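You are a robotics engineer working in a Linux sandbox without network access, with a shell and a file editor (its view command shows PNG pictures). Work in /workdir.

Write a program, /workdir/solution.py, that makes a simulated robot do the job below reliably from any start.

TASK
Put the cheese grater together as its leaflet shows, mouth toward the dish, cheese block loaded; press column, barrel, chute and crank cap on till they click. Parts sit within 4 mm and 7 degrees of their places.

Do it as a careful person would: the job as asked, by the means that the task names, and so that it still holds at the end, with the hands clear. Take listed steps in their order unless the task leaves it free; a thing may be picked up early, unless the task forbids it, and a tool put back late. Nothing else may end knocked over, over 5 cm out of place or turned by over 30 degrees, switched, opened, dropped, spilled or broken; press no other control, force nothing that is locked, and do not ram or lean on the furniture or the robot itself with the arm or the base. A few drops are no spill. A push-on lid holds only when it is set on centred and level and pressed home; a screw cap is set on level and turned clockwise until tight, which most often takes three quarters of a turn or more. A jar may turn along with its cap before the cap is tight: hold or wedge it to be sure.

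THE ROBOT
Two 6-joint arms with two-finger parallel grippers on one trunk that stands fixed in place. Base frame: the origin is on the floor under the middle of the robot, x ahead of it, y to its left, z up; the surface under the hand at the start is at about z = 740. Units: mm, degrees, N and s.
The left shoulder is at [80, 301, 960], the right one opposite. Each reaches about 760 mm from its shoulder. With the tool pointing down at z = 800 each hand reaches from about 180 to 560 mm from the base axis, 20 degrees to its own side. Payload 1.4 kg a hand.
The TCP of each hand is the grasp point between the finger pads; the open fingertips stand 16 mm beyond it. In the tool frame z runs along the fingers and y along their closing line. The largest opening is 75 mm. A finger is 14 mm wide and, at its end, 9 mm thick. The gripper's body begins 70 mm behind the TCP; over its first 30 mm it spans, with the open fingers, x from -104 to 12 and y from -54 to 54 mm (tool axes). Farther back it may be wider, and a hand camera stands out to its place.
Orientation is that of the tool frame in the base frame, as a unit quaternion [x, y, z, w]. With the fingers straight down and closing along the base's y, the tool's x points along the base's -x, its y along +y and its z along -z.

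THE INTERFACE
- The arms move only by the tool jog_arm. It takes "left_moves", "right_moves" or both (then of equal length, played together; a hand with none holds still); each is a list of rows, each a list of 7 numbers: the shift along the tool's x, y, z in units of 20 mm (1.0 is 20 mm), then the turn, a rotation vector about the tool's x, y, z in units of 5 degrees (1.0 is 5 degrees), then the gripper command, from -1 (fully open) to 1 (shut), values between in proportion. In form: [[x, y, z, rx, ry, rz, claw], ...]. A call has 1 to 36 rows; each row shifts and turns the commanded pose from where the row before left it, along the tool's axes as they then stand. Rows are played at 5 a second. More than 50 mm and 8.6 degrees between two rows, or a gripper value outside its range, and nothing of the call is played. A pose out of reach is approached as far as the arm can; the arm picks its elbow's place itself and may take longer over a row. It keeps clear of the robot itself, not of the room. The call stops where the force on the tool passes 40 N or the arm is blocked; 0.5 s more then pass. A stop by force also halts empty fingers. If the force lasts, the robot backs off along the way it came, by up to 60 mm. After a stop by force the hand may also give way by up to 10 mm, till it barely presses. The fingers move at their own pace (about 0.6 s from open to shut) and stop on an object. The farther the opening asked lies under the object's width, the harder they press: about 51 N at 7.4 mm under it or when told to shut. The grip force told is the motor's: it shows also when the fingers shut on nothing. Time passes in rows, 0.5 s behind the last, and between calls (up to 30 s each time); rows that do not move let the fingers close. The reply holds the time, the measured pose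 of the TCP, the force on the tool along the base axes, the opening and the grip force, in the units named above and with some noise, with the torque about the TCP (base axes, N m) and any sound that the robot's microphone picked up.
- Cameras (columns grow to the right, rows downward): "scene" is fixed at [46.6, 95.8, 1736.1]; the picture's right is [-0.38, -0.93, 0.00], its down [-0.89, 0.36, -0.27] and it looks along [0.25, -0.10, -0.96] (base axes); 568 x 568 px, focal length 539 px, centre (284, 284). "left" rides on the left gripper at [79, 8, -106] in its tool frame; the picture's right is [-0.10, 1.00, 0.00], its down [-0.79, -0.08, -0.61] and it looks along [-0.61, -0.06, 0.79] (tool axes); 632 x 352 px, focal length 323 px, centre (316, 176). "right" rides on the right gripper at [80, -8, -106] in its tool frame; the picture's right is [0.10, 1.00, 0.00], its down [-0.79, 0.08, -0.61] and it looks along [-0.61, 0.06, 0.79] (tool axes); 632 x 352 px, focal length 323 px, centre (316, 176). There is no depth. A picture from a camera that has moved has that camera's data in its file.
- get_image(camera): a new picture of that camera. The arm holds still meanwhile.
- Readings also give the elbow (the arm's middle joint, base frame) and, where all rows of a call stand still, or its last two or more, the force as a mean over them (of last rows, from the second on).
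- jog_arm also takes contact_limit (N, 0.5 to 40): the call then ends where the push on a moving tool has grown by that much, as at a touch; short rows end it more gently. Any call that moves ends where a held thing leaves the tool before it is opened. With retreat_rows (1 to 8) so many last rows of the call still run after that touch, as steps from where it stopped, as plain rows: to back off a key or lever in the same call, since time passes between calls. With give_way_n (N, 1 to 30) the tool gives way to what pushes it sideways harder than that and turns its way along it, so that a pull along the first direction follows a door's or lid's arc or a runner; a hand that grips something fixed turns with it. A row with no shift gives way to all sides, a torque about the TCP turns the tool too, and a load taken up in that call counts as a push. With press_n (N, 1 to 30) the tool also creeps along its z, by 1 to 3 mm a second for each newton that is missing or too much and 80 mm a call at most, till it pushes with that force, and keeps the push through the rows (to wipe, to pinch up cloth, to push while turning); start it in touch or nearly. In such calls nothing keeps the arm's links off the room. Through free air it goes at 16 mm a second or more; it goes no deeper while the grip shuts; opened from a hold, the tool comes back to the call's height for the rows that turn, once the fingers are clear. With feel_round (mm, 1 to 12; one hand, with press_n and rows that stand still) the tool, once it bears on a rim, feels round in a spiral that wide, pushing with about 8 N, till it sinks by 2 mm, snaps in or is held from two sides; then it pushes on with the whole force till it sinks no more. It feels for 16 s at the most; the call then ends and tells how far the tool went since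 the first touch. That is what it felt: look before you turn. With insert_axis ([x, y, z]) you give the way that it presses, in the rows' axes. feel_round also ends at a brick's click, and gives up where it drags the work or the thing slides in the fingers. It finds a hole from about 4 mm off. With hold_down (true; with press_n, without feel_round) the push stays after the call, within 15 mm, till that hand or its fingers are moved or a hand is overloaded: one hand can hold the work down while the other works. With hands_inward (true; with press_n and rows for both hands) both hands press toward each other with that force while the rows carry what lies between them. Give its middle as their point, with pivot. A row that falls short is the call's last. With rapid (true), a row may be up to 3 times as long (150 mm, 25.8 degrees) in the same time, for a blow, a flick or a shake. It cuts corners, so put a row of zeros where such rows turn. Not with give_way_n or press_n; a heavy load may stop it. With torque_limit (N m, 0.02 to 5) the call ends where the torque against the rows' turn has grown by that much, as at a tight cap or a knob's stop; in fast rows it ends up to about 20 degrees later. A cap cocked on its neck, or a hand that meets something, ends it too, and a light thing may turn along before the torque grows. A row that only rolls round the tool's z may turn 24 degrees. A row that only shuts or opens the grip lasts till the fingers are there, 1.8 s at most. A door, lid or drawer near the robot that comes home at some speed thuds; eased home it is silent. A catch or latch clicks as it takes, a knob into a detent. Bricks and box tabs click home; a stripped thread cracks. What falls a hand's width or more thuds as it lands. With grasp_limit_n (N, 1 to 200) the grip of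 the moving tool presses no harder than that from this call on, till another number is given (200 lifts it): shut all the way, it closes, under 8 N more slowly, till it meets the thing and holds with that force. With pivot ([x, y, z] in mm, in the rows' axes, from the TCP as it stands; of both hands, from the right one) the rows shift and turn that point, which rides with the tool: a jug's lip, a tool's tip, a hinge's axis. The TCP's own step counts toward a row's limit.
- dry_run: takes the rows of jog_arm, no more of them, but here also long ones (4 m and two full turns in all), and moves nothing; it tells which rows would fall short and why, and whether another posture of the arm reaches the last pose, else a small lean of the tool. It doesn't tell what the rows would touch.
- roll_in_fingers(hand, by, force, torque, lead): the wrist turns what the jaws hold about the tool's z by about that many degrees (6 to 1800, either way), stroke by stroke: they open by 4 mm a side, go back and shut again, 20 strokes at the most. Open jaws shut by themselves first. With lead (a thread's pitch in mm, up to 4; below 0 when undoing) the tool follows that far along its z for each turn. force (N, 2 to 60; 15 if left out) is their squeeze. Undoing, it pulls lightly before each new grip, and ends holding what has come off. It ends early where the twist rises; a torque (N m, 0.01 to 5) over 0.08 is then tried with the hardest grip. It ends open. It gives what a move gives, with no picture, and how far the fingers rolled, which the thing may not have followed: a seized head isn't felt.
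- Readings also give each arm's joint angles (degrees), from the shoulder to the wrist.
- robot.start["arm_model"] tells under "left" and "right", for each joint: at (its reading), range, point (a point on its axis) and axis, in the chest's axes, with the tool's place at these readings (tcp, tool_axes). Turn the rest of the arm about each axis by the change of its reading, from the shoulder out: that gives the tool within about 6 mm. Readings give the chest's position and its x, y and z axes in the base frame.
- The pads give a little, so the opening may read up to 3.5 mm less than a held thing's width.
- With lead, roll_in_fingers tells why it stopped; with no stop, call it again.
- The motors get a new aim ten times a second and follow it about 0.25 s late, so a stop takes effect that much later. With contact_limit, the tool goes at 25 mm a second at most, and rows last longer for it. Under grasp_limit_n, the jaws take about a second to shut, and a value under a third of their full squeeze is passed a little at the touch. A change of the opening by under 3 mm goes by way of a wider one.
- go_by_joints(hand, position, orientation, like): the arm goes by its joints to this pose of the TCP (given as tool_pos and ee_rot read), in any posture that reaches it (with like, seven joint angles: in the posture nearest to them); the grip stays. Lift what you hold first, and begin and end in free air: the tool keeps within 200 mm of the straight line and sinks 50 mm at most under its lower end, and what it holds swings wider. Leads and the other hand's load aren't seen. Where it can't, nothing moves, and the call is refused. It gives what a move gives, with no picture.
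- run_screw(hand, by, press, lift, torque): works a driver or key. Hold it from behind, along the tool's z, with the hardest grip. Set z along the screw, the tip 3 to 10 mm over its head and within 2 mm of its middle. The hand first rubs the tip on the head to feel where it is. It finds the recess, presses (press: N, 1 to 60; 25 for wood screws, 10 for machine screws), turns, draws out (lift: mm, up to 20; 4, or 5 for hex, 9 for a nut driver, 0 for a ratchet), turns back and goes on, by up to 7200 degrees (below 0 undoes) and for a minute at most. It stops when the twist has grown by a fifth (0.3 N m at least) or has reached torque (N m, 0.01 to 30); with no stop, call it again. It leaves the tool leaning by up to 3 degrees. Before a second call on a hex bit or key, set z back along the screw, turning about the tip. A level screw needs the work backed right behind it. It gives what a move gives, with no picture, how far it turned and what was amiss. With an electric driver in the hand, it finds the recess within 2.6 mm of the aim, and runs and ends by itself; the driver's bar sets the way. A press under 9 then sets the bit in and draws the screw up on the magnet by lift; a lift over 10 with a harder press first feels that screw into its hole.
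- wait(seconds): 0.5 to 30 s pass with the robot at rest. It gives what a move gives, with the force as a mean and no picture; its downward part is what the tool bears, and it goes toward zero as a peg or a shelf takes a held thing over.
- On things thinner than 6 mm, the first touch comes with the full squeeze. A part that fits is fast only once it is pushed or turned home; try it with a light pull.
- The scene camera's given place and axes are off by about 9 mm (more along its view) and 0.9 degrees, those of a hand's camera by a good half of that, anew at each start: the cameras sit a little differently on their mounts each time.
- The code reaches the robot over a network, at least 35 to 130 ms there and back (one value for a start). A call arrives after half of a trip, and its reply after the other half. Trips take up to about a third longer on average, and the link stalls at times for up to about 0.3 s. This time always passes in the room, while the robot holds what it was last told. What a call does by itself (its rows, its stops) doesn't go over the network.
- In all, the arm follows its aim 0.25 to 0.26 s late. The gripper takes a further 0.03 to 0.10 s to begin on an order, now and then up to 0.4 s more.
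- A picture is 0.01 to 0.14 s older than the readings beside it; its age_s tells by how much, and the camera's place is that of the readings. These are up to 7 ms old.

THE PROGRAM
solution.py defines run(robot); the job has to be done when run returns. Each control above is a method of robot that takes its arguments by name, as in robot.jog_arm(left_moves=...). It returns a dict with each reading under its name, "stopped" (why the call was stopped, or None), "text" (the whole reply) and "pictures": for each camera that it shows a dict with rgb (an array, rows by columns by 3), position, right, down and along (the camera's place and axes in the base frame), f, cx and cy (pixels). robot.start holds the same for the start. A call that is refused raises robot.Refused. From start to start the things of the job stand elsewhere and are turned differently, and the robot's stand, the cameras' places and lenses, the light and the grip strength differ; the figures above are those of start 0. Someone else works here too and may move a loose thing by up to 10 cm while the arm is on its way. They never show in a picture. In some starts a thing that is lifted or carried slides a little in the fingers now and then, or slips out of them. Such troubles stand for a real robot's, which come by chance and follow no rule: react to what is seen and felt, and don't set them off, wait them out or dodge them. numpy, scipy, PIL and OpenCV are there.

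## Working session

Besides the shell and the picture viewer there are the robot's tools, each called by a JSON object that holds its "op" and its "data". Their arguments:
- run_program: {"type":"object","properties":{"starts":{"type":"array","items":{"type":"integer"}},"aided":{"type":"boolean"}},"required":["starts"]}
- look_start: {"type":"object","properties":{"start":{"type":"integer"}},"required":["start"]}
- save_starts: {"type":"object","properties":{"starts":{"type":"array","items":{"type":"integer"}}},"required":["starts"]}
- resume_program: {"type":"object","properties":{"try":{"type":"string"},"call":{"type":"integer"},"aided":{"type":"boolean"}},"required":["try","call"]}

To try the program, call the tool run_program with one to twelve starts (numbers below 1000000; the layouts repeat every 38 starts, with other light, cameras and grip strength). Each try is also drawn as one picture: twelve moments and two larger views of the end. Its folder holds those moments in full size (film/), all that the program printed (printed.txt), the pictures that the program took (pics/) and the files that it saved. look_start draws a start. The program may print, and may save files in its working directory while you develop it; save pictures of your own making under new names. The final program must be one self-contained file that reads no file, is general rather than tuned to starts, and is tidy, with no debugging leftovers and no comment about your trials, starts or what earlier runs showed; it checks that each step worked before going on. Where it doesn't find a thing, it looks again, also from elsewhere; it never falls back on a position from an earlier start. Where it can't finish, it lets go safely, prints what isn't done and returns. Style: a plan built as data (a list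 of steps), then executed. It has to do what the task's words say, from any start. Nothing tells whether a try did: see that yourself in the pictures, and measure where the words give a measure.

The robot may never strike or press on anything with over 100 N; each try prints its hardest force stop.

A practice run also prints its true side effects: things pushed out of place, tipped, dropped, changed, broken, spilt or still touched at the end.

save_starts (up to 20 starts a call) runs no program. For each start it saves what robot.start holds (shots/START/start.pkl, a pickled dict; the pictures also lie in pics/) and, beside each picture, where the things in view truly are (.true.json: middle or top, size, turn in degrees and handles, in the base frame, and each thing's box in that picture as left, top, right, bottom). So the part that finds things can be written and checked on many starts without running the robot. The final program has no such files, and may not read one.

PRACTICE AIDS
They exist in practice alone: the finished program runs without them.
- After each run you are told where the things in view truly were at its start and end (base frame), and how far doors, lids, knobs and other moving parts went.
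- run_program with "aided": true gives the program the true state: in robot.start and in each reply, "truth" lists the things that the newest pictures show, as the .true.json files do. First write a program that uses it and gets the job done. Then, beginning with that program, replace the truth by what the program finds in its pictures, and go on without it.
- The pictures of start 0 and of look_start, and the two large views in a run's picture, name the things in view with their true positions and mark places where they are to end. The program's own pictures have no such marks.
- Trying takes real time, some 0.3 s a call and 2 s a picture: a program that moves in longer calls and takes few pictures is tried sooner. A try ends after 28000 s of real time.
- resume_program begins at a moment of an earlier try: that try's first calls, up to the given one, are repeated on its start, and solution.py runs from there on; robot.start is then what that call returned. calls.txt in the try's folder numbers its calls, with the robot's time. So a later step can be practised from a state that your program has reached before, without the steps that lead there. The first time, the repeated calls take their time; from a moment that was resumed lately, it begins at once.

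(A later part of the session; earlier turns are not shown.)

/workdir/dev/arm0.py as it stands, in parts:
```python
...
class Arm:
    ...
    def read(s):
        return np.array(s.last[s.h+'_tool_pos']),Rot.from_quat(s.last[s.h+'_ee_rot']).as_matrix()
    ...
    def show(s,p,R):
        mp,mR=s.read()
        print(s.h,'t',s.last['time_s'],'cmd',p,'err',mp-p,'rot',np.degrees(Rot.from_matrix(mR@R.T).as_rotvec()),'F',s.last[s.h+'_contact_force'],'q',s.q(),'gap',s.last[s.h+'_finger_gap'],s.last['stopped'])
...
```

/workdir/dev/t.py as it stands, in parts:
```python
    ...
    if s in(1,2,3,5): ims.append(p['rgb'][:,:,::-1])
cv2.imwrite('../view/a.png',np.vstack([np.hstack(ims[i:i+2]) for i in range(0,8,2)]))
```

View /workdir/view/a.png

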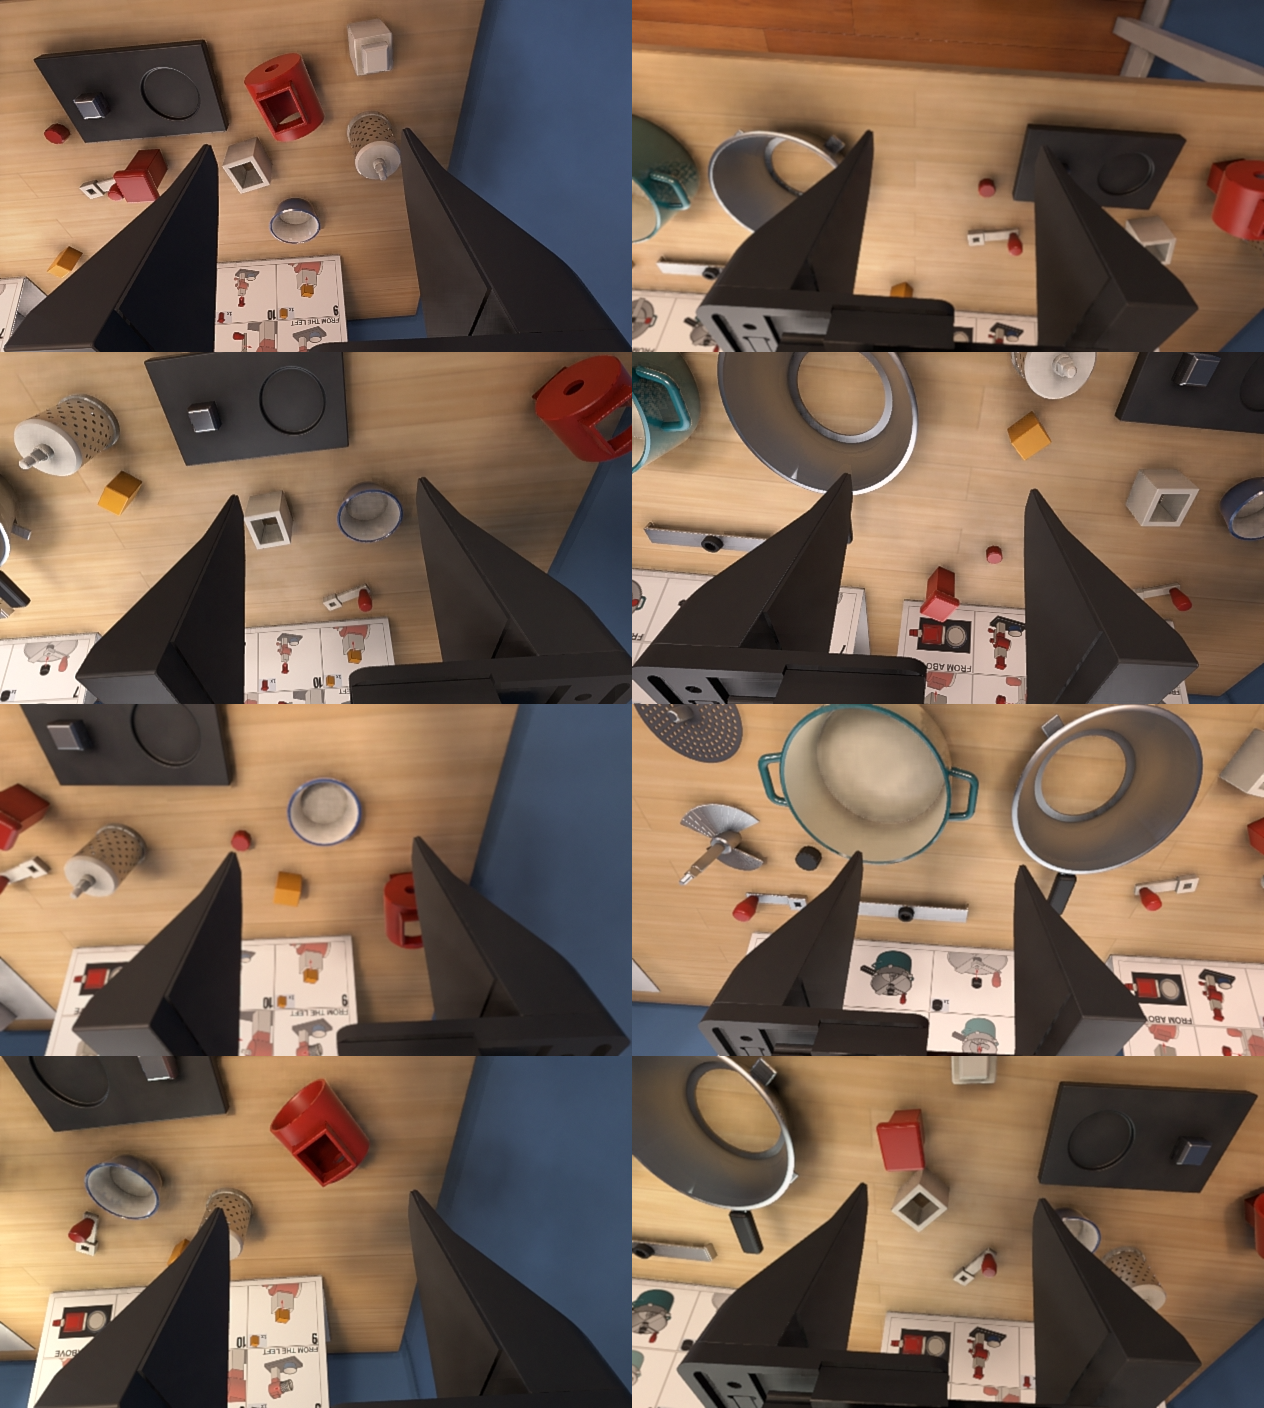

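```bash
cd /workdir; mkdir -p src; cat > src/a_geometry.py <<'E'
# ---------------------------------------------------------------- poses

X, Y, Z = np.eye(3)
TABLE = 740.0


def unit(v):
    v = np.asarray(v, float)
    return v / np.maximum(np.linalg.norm(v, axis=-1, keepdims=True), 1e-12)


def pose(position=(0, 0, 0), rotation=None):
    T = np.eye(4)
    T[:3, 3] = position
    if rotation is not None:
        T[:3, :3] = rotation
    return T


def shift(x=0.0, y=0.0, z=0.0):
    return pose((x, y, z))


def spin(axis, degrees):
    return pose(rotation=cv2.Rodrigues(np.asarray(axis, float) * np.radians(degrees))[0])


def inv(T):
    return pose(-T[:3, :3].T @ T[:3, 3], T[:3, :3].T)


def apply(T, points):
    return np.asarray(points) @ T[:3, :3].T + T[:3, 3]


def from_step(step):
    """The pose of a shift (mm) and a rotation vector (degrees)."""
    return pose(step[:3], cv2.Rodrigues(np.radians(np.asarray(step[3:], float)))[0])


def to_step(T):
    return np.r_[T[:3, 3], np.degrees(Rotation.from_matrix(T[:3, :3]).as_rotvec())]


def between(A, B, share):
    return A @ from_step(to_step(inv(A) @ B) * share)


def apart(A, B):
    """Distance and angle between two poses."""
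    step = to_step(inv(A) @ B)
    return np.linalg.norm(step[:3]), np.linalg.norm(step[3:])


def adjoint(T):
    """Carries a small step from a frame into the frame in which that one has pose T."""
    R, p = T[:3, :3], T[:3, 3]
    A = np.zeros((6, 6))
    A[:3, :3] = A[3:, 3:] = R
    A[:3, 3:] = np.radians(np.cross(p, R.T).T)
    return A


def standing(x, y, yaw, z=TABLE):
    return shift(x, y, z) @ spin(Z, yaw)


def yaw_of(T):
    return np.degrees(np.arctan2(T[1, 0], T[0, 0]))


def wrap(degrees, period=360.0):
    return (degrees + period / 2) % period - period / 2
E
cat > src/b_shape.py <<'E'
# ---------------------------------------------------------------- shapes

class Shape:
    """A rigid thing as a camera sees it: solids that hide, and edges that show."""

    SPACING = 2.0

    def __init__(self):
        self.solids = []
        self.creases = []
        self.cones = []

    def crease(self, points, tangents, normal_a, normal_b, bevel):
        """A rounded convex edge between two faces; with a bevel of 0, any sharp edge."""
        points = np.asarray(points, float)
        t, a, b = (np.broadcast_to(unit(v), points.shape) for v in (tangents, normal_a, normal_b))
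        centres = points - bevel * (a + b) / (1 + np.sum(a * b, 1, keepdims=True))
        self.creases.append(np.c_[centres, t, a, b, np.full(len(points), bevel)])

    def line(self, p, q, normal_a, normal_b, bevel):
        length = np.linalg.norm(q - p)
        count = max(1, int((length - 2 * bevel) / self.SPACING - 0.37))
        shares = 0.5 + (np.arange(count) - (count - 1) / 2) * min(self.SPACING / length, 1 / count)
        self.crease(p + shares[:, None] * (q - p), q - p, normal_a, normal_b, bevel)

    def prism(self, levels, at=np.eye(4), bevel=0.6, hole=None, stands=False, rims=None):
        """A solid with rectangular sections (half x, half y, z), and a straight hole (half x, half y)."""
        signs = np.array([[1, -1], [1, 1], [-1, 1], [-1, -1]])
        loops = [apply(at, np.c_[signs * (hx, hy), np.full(4, z)]) for hx, hy, z in levels]
        up = at[:3, 2]
        sides = [[unit(np.cross(low[(k + 1) % 4] - low[k], high[k] - low[k])) for k in range(4)]
                 for low, high in zip(loops, loops[1:])]
        faces = [[-up] * 4] + sides + [[up] * 4]
        for i, loop in enumerate(loops):
            for k in range(4):
                if i == 0 and stands:
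                    self.line(loop[k], loop[(k + 1) % 4], up, faces[1][k], 0.0)
                elif rims is None or i in rims:
                    self.line(loop[k], loop[(k + 1) % 4], faces[i][k], faces[i + 1][k], bevel)
                if i < len(sides) and np.linalg.norm(loops[i + 1][k] - loop[k]) > 4:
                    self.line(loop[k], loops[i + 1][k], sides[i][k - 1], sides[i][k], bevel)
        holes = []
        if hole:
            bottom, top = levels[0][2], levels[-1][2]
            rim = apply(at, np.c_[signs * hole, np.full(4, top)])
            for k in range(4):
                self.line(rim[k], rim[(k + 1) % 4], up, -unit(np.cross(rim[(k + 1) % 4] - rim[k], up)), bevel)
            holes = [apply(at, [[*(s * hole), z] for s in signs for z in (bottom - 1, top + 1)])]
        self.solid(np.vstack(loops), holes)

    def lathe(self, profile, at=np.eye(4), bevel=0.6, rims=None, bore=None, smooth=None):
        """A turned solid. Its profile (radius, z) runs outward, up, and in again; a bore is a convex profile."""
        profile = np.array(profile, float)
        steps = unit(np.diff(profile, axis=0))
        normals = np.c_[steps[:, 1], -steps[:, 0]]
        for i in range(1, len(profile) - 1) if rims is None else rims:
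            radius, z = profile[i]
            count = max(8, int(2 * np.pi * radius / self.SPACING + 0.37))
            angles = np.arange(count) * 2 * np.pi / count
            out = np.c_[np.cos(angles), np.sin(angles), np.zeros(count)] @ at[:3, :3].T
            a, b = (out * n[0] + at[:3, 2] * n[1] for n in normals[i - 1:i + 1])
            convex = steps[i - 1, 0] * steps[i, 1] - steps[i - 1, 1] * steps[i, 0] > 0
            self.crease(apply(at, Z * z) + radius * out, np.cross(at[:3, 2], out), a, b, bevel * convex)
        for i in range(len(steps)) if smooth is None else smooth:
            if steps[i, 1] > 0.5:
                count = max(1, int((profile[i + 1, 1] - profile[i, 1]) / self.SPACING - 0.37))
                for share in (np.arange(count) + 0.5) / count:
                    radius, z = profile[i] + share * (profile[i + 1] - profile[i])
                    self.cones.append(np.r_[apply(at, Z * z), at[:3, 2], radius, normals[i]])
        self.solid(self.swept(profile, at), [self.swept(np.array(bore, float), at, 1.01)] if bore else [])

    @staticmethod
    def swept(profile, at, scale=1.0):
        angles = np.arange(20) * np.pi / 10
        return apply(at, [[scale * r * np.cos(a), scale * r * np.sin(a), z] for r, z in profile for a in angles])

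    def solid(self, corners, holes=()):
        planes = [np.unique(ConvexHull(c).equations.round(5), axis=0) for c in (corners, *holes)]
        self.solids.append((corners[ConvexHull(corners).vertices], planes))

    def done(self):
        self.creases = np.vstack(self.creases)
        self.cones = np.array(self.cones).reshape(-1, 9)
        self.corners = np.vstack([corners for corners, _ in self.solids])
        self.middle = (self.corners.min(0) + self.corners.max(0)) / 2
        self.radius = np.linalg.norm(self.corners - self.middle, axis=1).max()
        return self

    def edges(self, eye):
        """Points, tangents and outward normals of the edges seen from `eye`; which face it; which are outlines."""
        c, t, a, b, bevel = np.split(self.creases, [3, 6, 9, 12], axis=1)
        ray = unit(eye - c)
        front_a, front_b = np.sum(a * ray, 1) > 0, np.sum(b * ray, 1) > 0
        outline = front_a != front_b
        across = unit(np.cross(t, ray))
        across *= np.sign(np.sum(across * (a + b), 1, keepdims=True))
        normal = np.where(outline[:, None], across, unit(a + b))
        found = [(c + bevel * normal, t, normal, front_a | front_b, outline)]
        centre, axis, radius, slope = np.split(self.cones, [3, 6, 7], axis=1)
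        along = np.sum((eye - centre) * axis, 1, keepdims=True)
        out = eye - centre - along * axis
        reach = np.maximum(np.linalg.norm(out, axis=1, keepdims=True), 1e-6)
        cosine = (radius - along * slope[:, 1:] / slope[:, :1]) / reach
        shows = np.abs(cosine[:, 0]) < 0.98
        cosine = np.clip(cosine, -1, 1)
        for side in (1, -1):
            spoke = (cosine * out + side * np.sqrt(1 - cosine ** 2) * np.cross(axis, out)) / reach
            found.append((centre + radius * spoke, slope[:, :1] * axis - slope[:, 1:] * spoke,
                          slope[:, :1] * spoke + slope[:, 1:] * axis, shows, np.ones(len(centre), bool)))
        return [np.concatenate(column) for column in zip(*found)]

    def hides(self, eye, points, swell=0.0):
        """Which points lie behind this shape, seen from `eye`."""
        rays = points - eye
        hidden = np.zeros(len(points), bool)
        near = np.linalg.norm(np.cross(unit(rays), self.middle - eye), axis=1) < self.radius + swell
        if not near.any():
            return hidden
        rays = rays[near]
        thin = 0.3 / np.linalg.norm(rays, axis=1)
        for _, (outer, *holes) in self.solids:
            enter, leave = self.crossing(outer, eye, rays, swell)
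            enter, leave = np.maximum(enter, 0), np.minimum(leave, 1)
            length = leave - enter
            for hole in holes:
                first, last = self.crossing(hole, eye, rays, -swell)
                length = length - np.maximum(0, np.minimum(last, leave) - np.maximum(first, enter))
            hidden[near] |= length > thin
        return hidden

    @staticmethod
    def crossing(planes, eye, rays, swell):
        rate = rays @ planes[:, :3].T
        rate[rate == 0] = 1e-9
        share = (swell - planes[:, 3] - planes[:, :3] @ eye) / rate
        return np.where(rate < 0, share, -np.inf).max(1), np.where(rate > 0, share, np.inf).min(1)
E
cat > dev/models0.py <<'E'
D=dict(fh=16.,fb=1.0,fpx=45.,fp=11.,fpc=2.,fph=36.,frx=-38.,frr=30.,frd=4.,fl=85.,fw=50.,
 dr0=26.,dr1=35.5,dh=35.,dw=2.5,
 cw=17.,ch=54.,cp=11.,cpc=2.,cH=69.,cb=1.,
 br=30.5,bl=32.,bz=45.5,bi=27.,bh=6.5,bnx=20.,bny=17.,bnh=86.,bno=3.,bnw=2.5,bsx=17.,bso=6.,bsy=17.,
 rr=25.,rf=27.,rfh=5.,rh=69.,rc=2.,rk=5.5,rkh=76.,rs=4.,rsh=86.,rp=3.,rH=96.,rt=62.,
 kx=-25.,kw=11.,kh=9.,ko=4.5,ka=7.5,kah=6.,ke=36.,kkx=26.,kr0=6.,kr1=10.,kz1=28.,kr2=8.5,kH=38.,
 pr=10.3,ph=15.,pb=1.,
 ux=23.5,uy=20.5,uh=43.,uix=17.,uiy=14.,ub=0.6,
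 ex=15.,ey=12.,eh=36.,eb=1.,
 sx=22.,sy=19.,sh=62.,sz=52.,six=15.5,siy=12.5,sb=2.5)
def make(name,D):
    g=type('G',(),D); s=Shape()
    if name=='foot':
        s.prism([(g.fl,g.fw,0),(g.fl,g.fw,g.fh)],bevel=g.fb)
        s.prism([(g.fp,g.fp,g.fh),(g.fp,g.fp,g.fph-g.fpc),(g.fp-g.fpc,g.fp-g.fpc,g.fph)],shift(g.fpx),bevel=0.3,stands=True)
        s.lathe([(g.frr+5,g.fh),(g.frr,g.fh),(g.frr,g.fh-g.frd),(0,g.fh-g.frd)],shift(g.frx),rims=[1])
    if name=='dish':
        s.lathe([(0,0),(g.dr0,0),(g.dr1,g.dh),(g.dr1-g.dw,g.dh),(g.dr0-g.dw+1,4),(0,4)],rims=[1,2,3],bevel=1.,bore=[(g.dr0-g.dw+1,4),(g.dr1-g.dw+.3,g.dh+1)])
    if name=='column':
        s.prism([(g.cw,g.cw,0),(g.cw,g.cw,g.ch)],bevel=g.cb)
        s.prism([(g.cp,g.cp,g.ch),(g.cp,g.cp,g.cH-g.cpc),(g.cp-g.cpc,g.cp-g.cpc,g.cH)],bevel=0.3,stands=True)
    if name=='barrel':
        s.lathe([(0,-g.bl+0.01),(g.bi,-g.bl),(g.br,-g.bl),(g.br,g.bl),(g.bh,g.bl),(g.bh,g.bl-4)],shift(z=g.bz)@spin(Y,90),rims=[2,3,4],bevel=0.6)
        s.lathe([(g.bi,-g.bl+5),(g.bi,-g.bl),(g.br,-g.bl)],shift(z=g.bz)@spin(Y,90),rims=[1],bevel=0.6); s.solids.pop()
        s.prism([(g.bnx,g.bny,g.bz+20),(g.bnx,g.bny,g.bnh)],shift(g.bno),hole=(g.bnx-g.bnw,g.bny-g.bnw),rims=[1])
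        s.prism([(g.bsx,g.bsy,0),(g.bsx,g.bsy,g.bz-20)],shift(g.bso),rims=[0])
    if name=='drum':
        s.lathe([(0,0),(g.rf,0),(g.rf,g.rfh),(0,g.rfh)])
        s.lathe([(0,g.rfh),(g.rr,g.rfh),(g.rr,g.rh-g.rc),(g.rr-g.rc,g.rh),(0,g.rh)],rims=[2,3],bevel=0.3,smooth=[1])
        s.lathe([(0,g.rh),(g.rk,g.rh),(g.rk,g.rkh),(0,g.rkh)],rims=[1,2])
        s.prism([(g.rs,g.rs,g.rkh),(g.rs,g.rs,g.rsh)],rims=[1])
        s.lathe([(0,g.rsh),(g.rp,g.rsh),(g.rp,g.rH),(0,g.rH)],rims=[2],bevel=1.)
    if name=='crank':
        s.prism([(g.kw,g.kw,0),(g.kw,g.kw,g.kh)],shift(g.kx),hole=(g.ko,g.ko))
        a,b=g.kx+g.kw-2,g.ke
        s.prism([((b-a)/2,g.ka,0),((b-a)/2,g.ka,g.kah)],shift((a+b)/2),bevel=1.)
        s.lathe([(0,g.kah),(g.kr0,g.kah),(g.kr1,g.kz1),(g.kr2,g.kH),(0,g.kH)],shift(g.kkx),rims=[1,3],bevel=2.)
    if name=='cap':
        s.lathe([(0,0),(g.pr,0),(g.pr,g.ph),(0,g.ph)],bevel=g.pb)
    if name=='chute':
        s.prism([(g.ux,g.uy,0),(g.ux,g.uy,g.uh)],hole=(g.uix,g.uiy),bevel=g.ub)
    if name=='cheese':
        s.prism([(g.ex,g.ey,0),(g.ex,g.ey,g.eh)],bevel=g.eb)
    if name=='pusher':
        s.prism([(g.six,g.siy,0),(g.six,g.siy,g.sz+1)],rims=[0])
        s.prism([(g.sx,g.sy,g.sz),(g.sx,g.sy,g.sh)],bevel=g.sb)
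    return s.done()
NAMES={'grater foot':'foot','cheese dish':'dish','grater column':'column','grater barrel':'barrel','grater drum':'drum','grater crank':'crank','crank cap':'cap','feed chute':'chute','cheese block':'cheese','cheese pusher':'pusher'}
E
cat > src/d_view.py <<'E'
# ---------------------------------------------------------------- pictures

OPPONENT = np.array([[0.33, 0.34, 0.33], [0.7, 0.0, -0.7], [0.6, -1.0, 0.4]], np.float32)


class View:
    """One picture, its edge strengths, and what stands between the camera and the scene."""

    def __init__(self, picture):
        self.rgb = np.ascontiguousarray(picture["rgb"])
        self.f, self.centre = picture["f"], np.array([picture["cx"] - 0.5, picture["cy"] - 0.5])
        self.size = np.array(self.rgb.shape[1::-1])
        smooth = cv2.GaussianBlur(self.rgb.astype(np.float32), (0, 0), 0.7)
        colour = smooth @ OPPONENT.T
        dx, dy = (cv2.Scharr(colour, cv2.CV_32F, *order) / 32 for order in ((1, 0), (0, 1)))
        light = cv2.GaussianBlur(smooth.max(2), (0, 0), 3) + 40
        self.tensor = np.dstack([(dx * dx).sum(2), (dx * dy).sum(2), (dy * dy).sum(2)]) / light[..., None] ** 2
        self.blocked = np.zeros(self.rgb.shape[:2], np.uint8)

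    def project(self, points):
        return self.centre + self.f * points[..., :2] / np.maximum(points[..., 2:], 1.0)

    def ray(self, pixels):
        flat = (np.asarray(pixels, float) - self.centre) / self.f
        return np.concatenate([flat, np.ones(flat.shape[:-1] + (1,))], -1)

    def free(self, pixels):
        inside = np.all((pixels > 2) & (pixels < self.size - 3), -1)
        u, v = np.moveaxis(np.clip(np.rint(pixels), 0, self.size - 1).astype(int), -1, 0)
        return inside & (self.blocked[v, u] == 0)

    def strength(self, pixels, normals):
        """How sharply the colour changes along the normals, less the change across them."""
        at = pixels.astype(np.float32)
        g = cv2.remap(self.tensor, at[..., 0], at[..., 1], cv2.INTER_LINEAR)
        nx, ny = normals[..., 0], normals[..., 1]
        along = g[..., 0] * nx * nx + 2 * g[..., 1] * nx * ny + g[..., 2] * ny * ny
        return np.sqrt(np.maximum(along - 2.5 * (g[..., 0] + g[..., 2] - along), 0))


class Sighting:
    """The edges of one shape in one picture, each with the picture's edges that lie near it."""

    def __init__(self, view, shape, seen_at, others=(), reach=6, every=1):
        self.view = view
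        eye = inv(seen_at)[:3, 3]
        points, tangents, outward, facing, outline = shape.edges(eye)
        there = apply(seen_at, points)
        pixels = view.project(there)
        along = view.project(there + tangents @ seen_at[:3, :3].T) - pixels
        index = np.flatnonzero(facing & (there[:, 2] > 20) & (np.linalg.norm(along, axis=1) * there[:, 2] > 0.3 * view.f))
        index = index[::every]
        index = index[~shape.hides(eye, points[index] + 0.5 * outward[index])]
        self.possible = max(len(index), 1)
        index = index[view.free(pixels[index])]
        for other, other_at in others:
            back = inv(other_at)
            index = index[~other.hides(back[:3, 3], apply(back, there[index] + 0.5 * outward[index] @ seen_at[:3, :3].T))]
        self.index, self.points, self.outline = index, points[index], outline[index]
        self.origins = pixels[index]
        self.normals = unit(along[index]) @ np.array([[0, 1], [-1, 0]])
        self.offsets = self.peaks = np.zeros((len(index), 1))
        if len(index):
            self.search(reach)

    def search(self, reach):
        steps = np.arange(-reach - 1, reach + 1.01, 0.75)
        pixels = self.origins[:, None] + steps[:, None] * self.normals[:, None]
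        s = self.view.strength(pixels, self.normals[:, None])
        low, mid, high = s[:, :-2], s[:, 1:-1], s[:, 2:]
        peak = (mid > low) & (mid >= high) & self.view.free(pixels[:, 1:-1])
        self.offsets = steps[1:-1] + 0.375 * np.clip((high - low) / np.maximum(2 * mid - low - high, 1e-9), -1, 1)
        self.peaks = peak * mid ** 2 / (mid ** 2 + 0.022 ** 2)

    def misses(self, seen_at):
        there = apply(seen_at, self.points)
        return there, self.offsets - np.sum((self.view.project(there) - self.origins) * self.normals, 1)[:, None]

    def equations(self, seen_at, blur):
        """Per edge point: the rate of its picture place by a step of the shape, its miss, and its weight."""
        there, miss = self.misses(seen_at)
        likely = self.peaks * np.exp(-0.5 * (miss / blur) ** 2)
        total = likely.sum(1)
        weight = np.where(self.outline, 1.0, 0.6) * total / (total + 0.25)
        flat = there[:, :2] / there[:, 2:]
        push = np.c_[self.normals, -np.sum(self.normals * flat, 1)] * self.view.f / there[:, 2:] @ seen_at[:3, :3]
        return np.c_[push, np.radians(np.cross(self.points, push))], (likely * miss).sum(1) / (total + 1e-9), weight

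    def support(self, seen_at):
        """The share of the visible edges that the picture bears out."""
        if not len(self.points):
            return 0.0
        hit = (self.peaks * np.exp(-0.5 * (self.misses(seen_at)[1] / 1.1) ** 2)).max(1)
        return np.average(hit, weights=np.where(self.outline, 1.0, 0.4))
E
cat > dev/base.py <<'E'
import sys, pickle, json, time, glob, os
import numpy as np, cv2
from scipy.spatial import ConvexHull
from scipy.spatial.transform import Rotation
np.set_printoptions(precision=2, suppress=True, linewidth=200)
for f in ['src/a_geometry.py','src/b_shape.py','src/d_view.py','dev/models0.py']:
    exec(compile(open('/workdir/'+f).read(),f,'exec'))
def cam_of(p):
    U,_,V=np.linalg.svd(np.array([p['right'],p['down'],p['along']]).T); return pose(p['position'],U@V)
def true_pose(t): return standing(t['centre'][0],t['centre'][1],t['yaw'])
def draw(view,sights,ats,scale=3,im=None):
    if im is None: im=cv2.resize(view.rgb[:,:,::-1],None,fx=scale,fy=scale,interpolation=cv2.INTER_CUBIC)
    for s,at in zip(sights,ats):
        if not len(s.points): continue
        w=s.equations(at,1.0)[2]
        for p,wi,o in zip(view.project(apply(at,s.points)),w,s.outline):
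            q=(p+0.5)*scale-0.5
            cv2.circle(im,(int(q[0]*16),int(q[1]*16)),16,(0,255,0) if wi>0.3 else (255,0,255),-1,cv2.LINE_AA,4)
    return im
E
cat > dev/fit1.py <<'E'
from base import *
log=pickle.load(open('../runs/005_start0/log.pkl','rb'))
S={n:make(n,D) for n in NAMES.values()}
truth={}
for e in log:
    for t in e['truth']:
        if t['name'] in NAMES: truth[NAMES[t['name']]]=true_pose(t)
def dark(view):
    m=(cv2.GaussianBlur(view.rgb,(0,0),1).max(2)<0).astype(np.uint8)
    return m
POLY={'left':[[(236,132),(250,150),(254,352),(90,352),(90,290),(150,235)],[(408,116),(400,135),(425,280),(330,280),(330,352),(610,352),(600,290),(520,215)]],
 'right':[[(212,126),(222,145),(215,328),(300,328),(300,352),(0,352),(0,310),(100,220)],[(408,142),(392,160),(398,352),(600,352),(590,320),(500,235)]]}
def fingers(view,h):
    for p in POLY[h]: cv2.fillPoly(view.blocked,[np.array(p)],1)
    view.blocked=cv2.dilate(view.blocked,np.ones((7,7)))
def fit_cam(view,C,C0,objs,sched=((12,6),(8,3),(5,1.5),(3,1),(3,0.8)),S=S):
    P=np.diag([1/15**2]*3+[1/5.**2]*3)
    for reach,blur in sched:
        ats={n:inv(C)@T for n,T in objs.items()}
        sg={n:Sighting(view,S[n],ats[n],[(S[m],ats[m]) for m in objs if m!=n],reach) for n in objs}
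        for it in range(4):
            H=P.copy(); g=-P@to_step(inv(C0)@C)
            for n,s in sg.items():
                if not len(s.points): continue
                at=inv(C)@objs[n]; J,r,w=s.equations(at,blur); J=-J@adjoint(inv(at)); w=w/blur**2/4
                H+=J.T@(J*w[:,None]); g+=J.T@(w*r)
            C=C@from_step(np.linalg.solve(H,g))
    return C,sg,H
def coarse(view,C,objs):
    ats={n:inv(C)@T for n,T in objs.items()}
    sg=[Sighting(view,S[n],ats[n],[],1,2) for n in objs]
    P=np.vstack([apply(ats[n],s.points) for n,s in zip(objs,sg)]); N=np.vstack([s.normals for s in sg])
    best=[]
    for rz in (-3,0,3):
      for rx in np.arange(-8,8.1,0.4):
        G=np.array([[rx,ry,rz] for ry in np.arange(-8,8.1,0.4)]); Rm=Rotation.from_rotvec(np.radians(G)).as_matrix()
        px=view.project(np.einsum('kij,nj->kni',Rm,P)); s=view.strength(px,N[None]); s=(s**2/(s**2+0.03**2)*view.free(px)).sum(1)
        best.append((s.max(),G[s.argmax()]))
    best.sort(key=lambda b:-b[0])
    return [C@inv(from_step(np.r_[0,0,0,b[1]])) for b in best[:5]]
if __name__=='__main__':
  out={}
  for i,e in enumerate(log):
    if i in(0,5): continue
    v=View(e['pic']); fingers(v,e['h']); C0=cam_of(e['pic'])
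    objs={n:T for n,T in truth.items() if (inv(C0)@T)[2,3]>30 and np.all(np.abs(v.project(apply(inv(C0)@T,S[n].middle))-v.centre)<v.centre+60)}
    res=[]
    for C in coarse(v,C0,objs):
        C,sg,H=fit_cam(v,C,C0,objs); res.append((sum(s.support(inv(C)@objs[n])*len(s.points) for n,s in sg.items()),C,sg,H))
    sc,C,sg,H=max(res,key=lambda r:r[0]); out[i]=(C,list(objs))
    print(i,e['h'][0],(C[:3,3]-C0[:3,3]).round(1),to_step(C@inv(C0))[3:].round(1),' '.join(f"{n}:{s.support(inv(C)@objs[n]):.2f}" for n,s in sg.items() if len(s.points)>20))
    cv2.imwrite(f'../view/f{i}.png',draw(v,list(sg.values()),[inv(C)@objs[n] for n in sg],2))
  pickle.dump(out,open('cams5.pkl','wb'))
E
cd dev; time python3 fit1.py
```

```text
1 l [-1.4 -9.  -1.8] [-0.1 -1.8 -1.1] foot:0.79 dish:0.66 crank:0.56
2 l [-4.  -6.9  6.5] [ 0.5 -1.6 -1.3] foot:0.78 crank:0.63 chute:0.59
3 l [-3.3 -5.5 -0.6] [ 0.7 -2.3 -1.4] foot:0.68 dish:0.63 drum:0.37 crank:0.70 pusher:0.77 column:0.66 chute:0.73
4 l [-6.7 -6.4  3.2] [ 0.6 -2.4 -0.9] foot:0.81 dish:0.62 crank:0.58 pusher:0.92
6 r [ -2.7   6.9 -15.8] [ 3.7 -1.4 -0.1] foot:0.68 dish:0.69 drum:0.52 column:0.65 cap:0.77 chute:0.56
7 r [-15.3   8.4 -19.3] [ 3.4 -0.5 -0.4] foot:0.78 dish:0.57 column:0.80
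8 r [ -8.2  17.  -15. ] [ 3.  -1.1  0.1] foot:0.69 dish:0.56 drum:0.52 column:0.72 cap:0.71
9 r [-5.8 17.8 -6. ] [ 3.  -1.5  0.9] foot:0.74 dish:0.69 drum:0.55 column:0.67 barrel:0.64 cap:0.69
10 l [-5.  -7.1  6.5] [ 0.7 -2.3 -1.5] foot:0.62 dish:0.73 drum:0.54 crank:0.61
11 l [-0.4 -0.5  1.4] [ 0.  -1.8 -1.5] dish:0.79 drum:0.46 barrel:0.56
12 l [-2.3 -5.7  5. ] [ 1.  -1.5 -1.1] foot:0.71 dish:0.72 drum:0.46 crank:0.57 barrel:0.37
13 l [-5.7 -2.3  2.4] [ 0.8 -2.4 -0.6] foot:0.78 dish:0.63 drum:0.51 crank:0.57 pusher:0.80 barrel:0.52
14 l [-5.3 -6.3  0.9] [ 0.6 -2.6 -1.3] drum:0.54 crank:0.78 pusher:0.59
15 l [-7.3 -5.6  5.3] [ 0.8 -2.  -0.4] drum:0.57 pusher:0.78
16 r [ 2.1 14.  -3.5] [ 2.3 -2.   0.6] dish:0.76 drum:0.51 barrel:0.45 cap:0.63
17 l [-5.3 -7.3  2. ] [-0.3 -1.6 -1.3] foot:0.59 crank:0.59 cheese:0.82 pusher:0.72
18 l [-1.  -5.1 -1. ] [ 0.2 -1.6 -1.4] dish:0.69 drum:0.42 crank:0.64 pusher:0.63 barrel:0.54
19 l [-5.6 -6.1  2.2] [ 0.4 -2.2 -1. ] drum:0.50 crank:0.69 cheese:0.67 pusher:0.73 chute:0.75
20 l [-6.5 -2.3  3.5] [ 0.8 -2.1 -0.5] drum:0.56 crank:0.63 cheese:0.74 pusher:0.74 chute:0.72
21 r [ 0.1 -1.5 -9.9] [ 4.2 -2.1  0. ] dish:0.36 drum:0.43 crank:0.77
22 r [-12.4   6.3  -9.9] [ 2.7 -2.9 -0.2] foot:0.65 dish:0.65 drum:0.14 crank:0.45 column:0.54 cap:0.64 chute:0.03
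23 r [ -2.3  12.  -11.9] [ 2.8 -2.3  0.3] foot:0.72 dish:0.68 drum:0.44 crank:0.66 pusher:0.70 barrel:0.49 cap:0.69
24 r [ 0.6 13.8 -4.7] [ 2.7 -2.7  0.7] foot:0.82 dish:0.70 drum:0.48 crank:0.57 pusher:0.72 barrel:0.61 cap:0.70
25 r [-10.4   6.4 -21.4] [ 2.8 -3.2 -0.7] foot:0.62 crank:0.75 cheese:0.70 chute:0.87
26 r [ -0.5   2.4 -11.4] [ 2.4 -3.2 -0.1] crank:0.69 cheese:0.57 chute:0.81
27 r [-10.9   9.6 -13.5] [ 2.9 -2.5 -0.4] foot:0.69 dish:0.90 drum:0.43 cheese:0.84 column:0.81 chute:0.82
28 r [ -1.5  10.6 -11.3] [ 2.5 -2.7  0.4] foot:0.67 dish:0.83 drum:0.47 crank:0.71 cheese:0.74 column:0.73 cap:0.66 chute:0.73
29 r [ 2.  12.5 -5.8] [ 2.4 -3.1  0.8] foot:0.49 dish:0.76 drum:0.50 crank:0.66 cheese:0.77 pusher:0.78 column:0.75 cap:0.77 chute:0.74
30 r [  4.    4.4 -12.6] [ 2.6 -3.2  0.6] drum:0.57 crank:0.84 pusher:0.64
31 r [ 7.5  7.1 -3.7] [ 2.2 -2.8  1.5] drum:0.55 pusher:0.81
32 l [-2.2 -4.5 -1.3] [ 0.1 -2.8 -1.5] foot:0.72 dish:0.55 column:0.72 cap:0.64 chute:0.49
33 l [-4.8 -5.1  5.3] [ 0.1 -2.4 -1.4] foot:0.76 dish:0.55 drum:0.62 crank:0.72 column:0.64 chute:0.35
34 l [-3.  -3.2  2.7] [ 1.1 -1.8 -1.6] foot:0.69 dish:0.62 column:0.59 cap:0.79
35 l [-5.  -3.5  2. ] [ 0.6 -2.6 -0.7] foot:0.71 dish:0.71 drum:0.52 cheese:0.73 column:0.57 cap:0.41 chute:0.74
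36 l [-4.6 -3.5  2. ] [ 0.6 -2.6 -0.7] foot:0.70 dish:0.72 drum:0.51 cheese:0.71 column:0.59 cap:0.47 chute:0.74
37 l [-7.7 -2.9  5.3] [ 0.2 -3.1 -0.9] foot:0.78 dish:0.60 drum:0.60 crank:0.46 cheese:0.62 barrel:0.51 chute:0.64
38 l [-3.5  1.7  3.5] [-0.1 -1.8 -2.3] barrel:0.56 cap:0.83
39 l [-3.3 -5.7  3.4] [ 1.2 -1.6 -0.4] drum:0.61 barrel:0.53
40 l [-7.4 -5.2  3.9] [ 1.4 -1.9  0.1] drum:0.54 barrel:0.63
41 l [-5.9 -3.6  0.8] [ 0.3 -2.1 -0.9] foot:0.64 drum:0.46 column:0.66 barrel:0.57 cap:0.25 chute:0.65
42 l [-0.8 10.8  5. ] [-2.7 -1.3 -3.7] barrel:0.44 cap:0.85
43 l [ 1.5 -2.   8.9] [ 0.9  0.1 -0.7] dish:0.56 drum:0.69 barrel:0.60 cap:0.85
44 l [-5.3 -2.7  2.8] [ 1.3 -1.5 -0.4] dish:0.66 drum:0.54 barrel:0.63 cap:0.64
45 l [-10.4  -6.3   2.5] [-0.2 -2.3 -0.7] cheese:0.65 chute:0.76
46 l [-4.  -4.2 -4.7] [-0.6 -2.4 -1.5] foot:0.60 crank:0.67 cheese:0.68 pusher:0.71 chute:0.77
47 l [-5.8 -5.3  0.6] [-0.2 -2.1 -1. ] crank:0.67 cheese:0.72 pusher:0.76 chute:0.76
48 l [-5.2 -1.8  2.3] [ 0.  -2.2 -0.6] crank:0.52 cheese:0.78 pusher:0.78 chute:0.74
49 r [ -0.9   3.8 -11.8] [ 3.2 -2.3 -0.1] drum:0.56 crank:0.73 cheese:0.83 pusher:0.82 chute:0.81
50 r [-19.4   2.5 -16.1] [ 4.  -3.  -0.9] foot:0.67 crank:0.34 column:0.67 chute:0.35
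51 r [ -3.4  13.5 -11.9] [ 3.  -2.1  0.4] foot:0.54 dish:0.63 drum:0.42 crank:0.66 cheese:0.49 pusher:0.62 column:0.71 barrel:0.61 chute:0.74
52 r [-0.9 16.1 -4.2] [ 2.8 -2.5  0.9] foot:0.63 dish:0.69 drum:0.47 crank:0.67 cheese:0.59 pusher:0.66 column:0.62 barrel:0.69 chute:0.71
real	0m55.173s
user	0m54.032s
sys	0m1.312s
```

```bash
cd /workdir/dev; cat > ba.py <<'E'
from fit1 import *
import fit1
cams=pickle.load(open('cams5.pkl','rb'))
views={}
for i in cams:
    v=View(log[i]['pic']); fingers(v,log[i]['h']); views[i]=v
C={i:cams[i][0] for i in cams}; objs=dict(truth)
keys=list(D); owner={}
for k in keys:
    owner[k]={'f':'foot','d':'dish','c':'column','b':'barrel','r':'drum','k':'crank','p':'cap','u':'chute','e':'cheese','s':'pusher'}[k[0]]
D0=dict(D); sig={k:3. for k in keys}
for k in 'fl fw'.split(): sig[k]=0.05
for k in 'fph dh cw cH br bl bnh rf rH kw kH ph ux uy uh ex ey eh sx sy sh'.split(): sig[k]=0.15
for k in 'fb cb pb ub eb sb frd'.split(): sig[k]=0.3
ids=list(cams); on=list(objs)
nv=len(keys)+3*len(on)+6*len(ids)+2
for it,(reach,blur) in enumerate([(8,3),(8,3),(6,2),(6,2),(5,1.5),(4,1.2),(4,1),(3,1),(3,.8),(3,.8),(3,.8),(3,.8)]):
    S={n:make(n,D) for n in on}; Sp={k:make(owner[k],{**D,k:D[k]+1e-3}) for k in keys}
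    H=np.zeros((nv,nv)); g=np.zeros(nv); sup={n:[] for n in on}; RR=[]
    for j,k in enumerate(keys): H[j,j]+=1/sig[k]**2; g[j]+=(D0[k]-D[k])/sig[k]**2
    for j,n in enumerate(on):
        o=len(keys)+3*j; st=to_step(inv(objs[n])@truth[n])[[0,1,5]]; w=np.array([1/.4**2,1/.4**2,1/.4**2]); H[o:o+3,o:o+3]+=np.diag(w); g[o:o+3]+=w*st
    H[-1,-1]+=1e-3;H[-2,-2]+=1e-3
    for j,i in enumerate(ids):
        o=len(keys)+3*len(on)+6*j; P=np.diag([1/15**2]*3+[1/5.**2]*3); H[o:o+6,o:o+6]+=P; g[o:o+6]+=P@to_step(inv(C[i])@cam_of(log[i]['pic']))
        v=views[i]; ats={n:inv(C[i])@objs[n] for n in cams[i][1]}
        for n in ats:
            s=Sighting(v,S[n],ats[n],[(S[m],ats[m]) for m in ats if m!=n],reach)
            if len(s.points)<5: continue
            J,r,w=s.equations(ats[n],blur); RR.append(r[w>.4]); w=w/blur**2/4; sup[n].append(s.support(ats[n]))
            cols=[];JJ=[]
            eye=inv(ats[n])[:3,3]; n0=len(S[n].edges(eye)[0])
            for a,k in enumerate(keys):
                if owner[k]==n:
                    p=Sp[k].edges(eye)[0]
                    if len(p)!=n0: continue
                    cols.append(a); JJ.append(np.sum(J[:,:3]*(p[s.index]-s.points),1)/1e-3)
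            oo=len(keys)+3*on.index(n); cols+=[oo,oo+1,oo+2]+list(range(o,o+6))
            A=np.c_[np.array(JJ).T,J[:,[0,1,5]],-J@adjoint(inv(ats[n]))]
            if it==11:
                d=s.origins-v.centre; dn=np.sum(d*s.normals,1); A=np.c_[A,dn,dn*np.sum(d*d,1)/323**2]; cols+=[nv-2,nv-1]
            H[np.ix_(cols,cols)]+=A.T@(A*w[:,None]); g[cols]+=A.T@(w*r)
    x=np.linalg.solve(H,g)*1.3
    if it==11: print('focal,k1',x[-2:]*1000); break
    for j,k in enumerate(keys): D[k]+=x[j]
    for j,n in enumerate(on):
        o=len(keys)+3*j; objs[n]=objs[n]@standing(*x[o:o+3],0)
    for j,i in enumerate(ids):
        o=len(keys)+3*len(on)+6*j; C[i]=C[i]@from_step(x[o:o+6])
    print(it,np.concatenate(RR).std().round(3),' '.join(f'{n}:{np.mean(s):.2f}' for n,s in sup.items()))
for n in on: print(n,' '.join(f'{k}={D[k]:.1f}' for k in keys if owner[k]==n),to_step(inv(truth[n])@objs[n])[[0,1,5]])
pickle.dump((D,C,objs),open('ba5.pkl','wb'))
ims=[]
for i,n in [(3,'foot'),(6,'foot'),(12,'dish'),(13,'dish'),(14,'drum'),(16,'drum'),(23,'crank'),(24,'crank'),(31,'pusher'),(34,'column'),(37,'barrel'),(38,'barrel'),(39,'barrel'),(43,'cap'),(50,'chute')]:
    v=views[i]; at=inv(C[i])@objs[n]; s=Sighting(v,S[n],at,[],3); u=v.project(apply(at,S[n].middle)); w=S[n].radius*323/at[2,3]*1.1
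    k=int(np.ceil(200/w)); im=draw(v,[s],[at],k); ims.append(cv2.getRectSubPix(im,(380,380),tuple(map(float,u*k)))[::-1,::-1])
cv2.imwrite('../view/a.png',np.vstack([np.hstack(ims[i:i+5]) for i in (0,5,10)]))
E
time python3 ba.py
```

```text
0 1.068 foot:0.69 dish:0.66 drum:0.50 crank:0.64 cheese:0.70 pusher:0.72 column:0.67 barrel:0.50 cap:0.66 chute:0.65
1 0.894 foot:0.70 dish:0.61 drum:0.49 crank:0.68 cheese:0.74 pusher:0.72 column:0.67 barrel:0.68 cap:0.77 chute:0.64
2 0.736 foot:0.69 dish:0.58 drum:0.48 crank:0.68 cheese:0.73 pusher:0.71 column:0.66 barrel:0.68 cap:0.77 chute:0.65
3 0.707 foot:0.69 dish:0.60 drum:0.52 crank:0.71 cheese:0.75 pusher:0.68 column:0.68 barrel:0.70 cap:0.80 chute:0.67
4 0.62 foot:0.70 dish:0.61 drum:0.53 crank:0.71 cheese:0.75 pusher:0.74 column:0.67 barrel:0.70 cap:0.80 chute:0.68
5 0.596 foot:0.71 dish:0.59 drum:0.54 crank:0.71 cheese:0.76 pusher:0.76 column:0.70 barrel:0.73 cap:0.81 chute:0.70
6 0.537 foot:0.71 dish:0.65 drum:0.54 crank:0.72 cheese:0.77 pusher:0.77 column:0.71 barrel:0.77 cap:0.81 chute:0.73
7 0.523 foot:0.71 dish:0.67 drum:0.54 crank:0.72 cheese:0.77 pusher:0.78 column:0.71 barrel:0.77 cap:0.81 chute:0.74
8 0.483 foot:0.71 dish:0.68 drum:0.54 crank:0.72 cheese:0.77 pusher:0.79 column:0.72 barrel:0.77 cap:0.81 chute:0.74
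9 0.475 foot:0.71 dish:0.69 drum:0.54 crank:0.72 cheese:0.77 pusher:0.80 column:0.72 barrel:0.79 cap:0.79 chute:0.75
10 0.476 foot:0.71 dish:0.65 drum:0.55 crank:0.72 cheese:0.77 pusher:0.79 column:0.72 barrel:0.77 cap:0.81 chute:0.75
focal,k1 [-1.02 -0.28]
foot fh=17.3 fb=3.0 fpx=45.1 fp=11.1 fpc=2.1 fph=35.8 frx=-35.6 frr=29.8 frd=4.0 fl=85.0 fw=49.9 [-0.44  0.11 -0.27]
dish dr0=25.3 dr1=34.6 dh=34.3 dw=2.3 [-0.06  0.16 -0.  ]
drum rr=24.9 rf=27.2 rfh=9.5 rh=69.2 rc=1.9 rk=6.1 rkh=76.4 rs=4.1 rsh=85.2 rp=3.5 rH=96.1 rt=62.0 [ 0.18  0.39 -0.04]
crank kx=-25.3 kw=11.0 kh=9.8 ko=4.4 ka=8.0 kah=5.8 ke=34.9 kkx=26.1 kr0=5.3 kr1=10.0 kz1=26.5 kr2=8.5 kH=37.7 [-0.02  0.18 -0.47]
cheese ex=14.9 ey=11.9 eh=35.9 eb=1.3 [-0.81  0.52  0.29]
pusher sx=22.0 sy=18.8 sh=61.6 sz=50.7 six=15.8 siy=13.1 sb=3.1 [ 0.57 -0.9   0.27]
column cw=17.0 ch=54.1 cp=11.0 cpc=1.8 cH=68.9 cb=0.8 [ 0.24 -0.3   0.29]
barrel br=29.6 bl=32.0 bz=47.9 bi=26.5 bh=6.3 bnx=19.8 bny=15.7 bnh=86.4 bno=4.3 bnw=0.4 bsx=16.7 bso=4.1 bsy=16.3 [-0.86  0.56  0.02]
cap pr=10.2 ph=14.7 pb=1.3 [0.51 0.84 0.  ]
chute ux=23.5 uy=20.4 uh=42.8 uix=16.9 uiy=13.9 ub=0.7 [-0.07  0.48  0.05]
real	0m32.903s
user	0m31.528s
sys	0m1.816s
```

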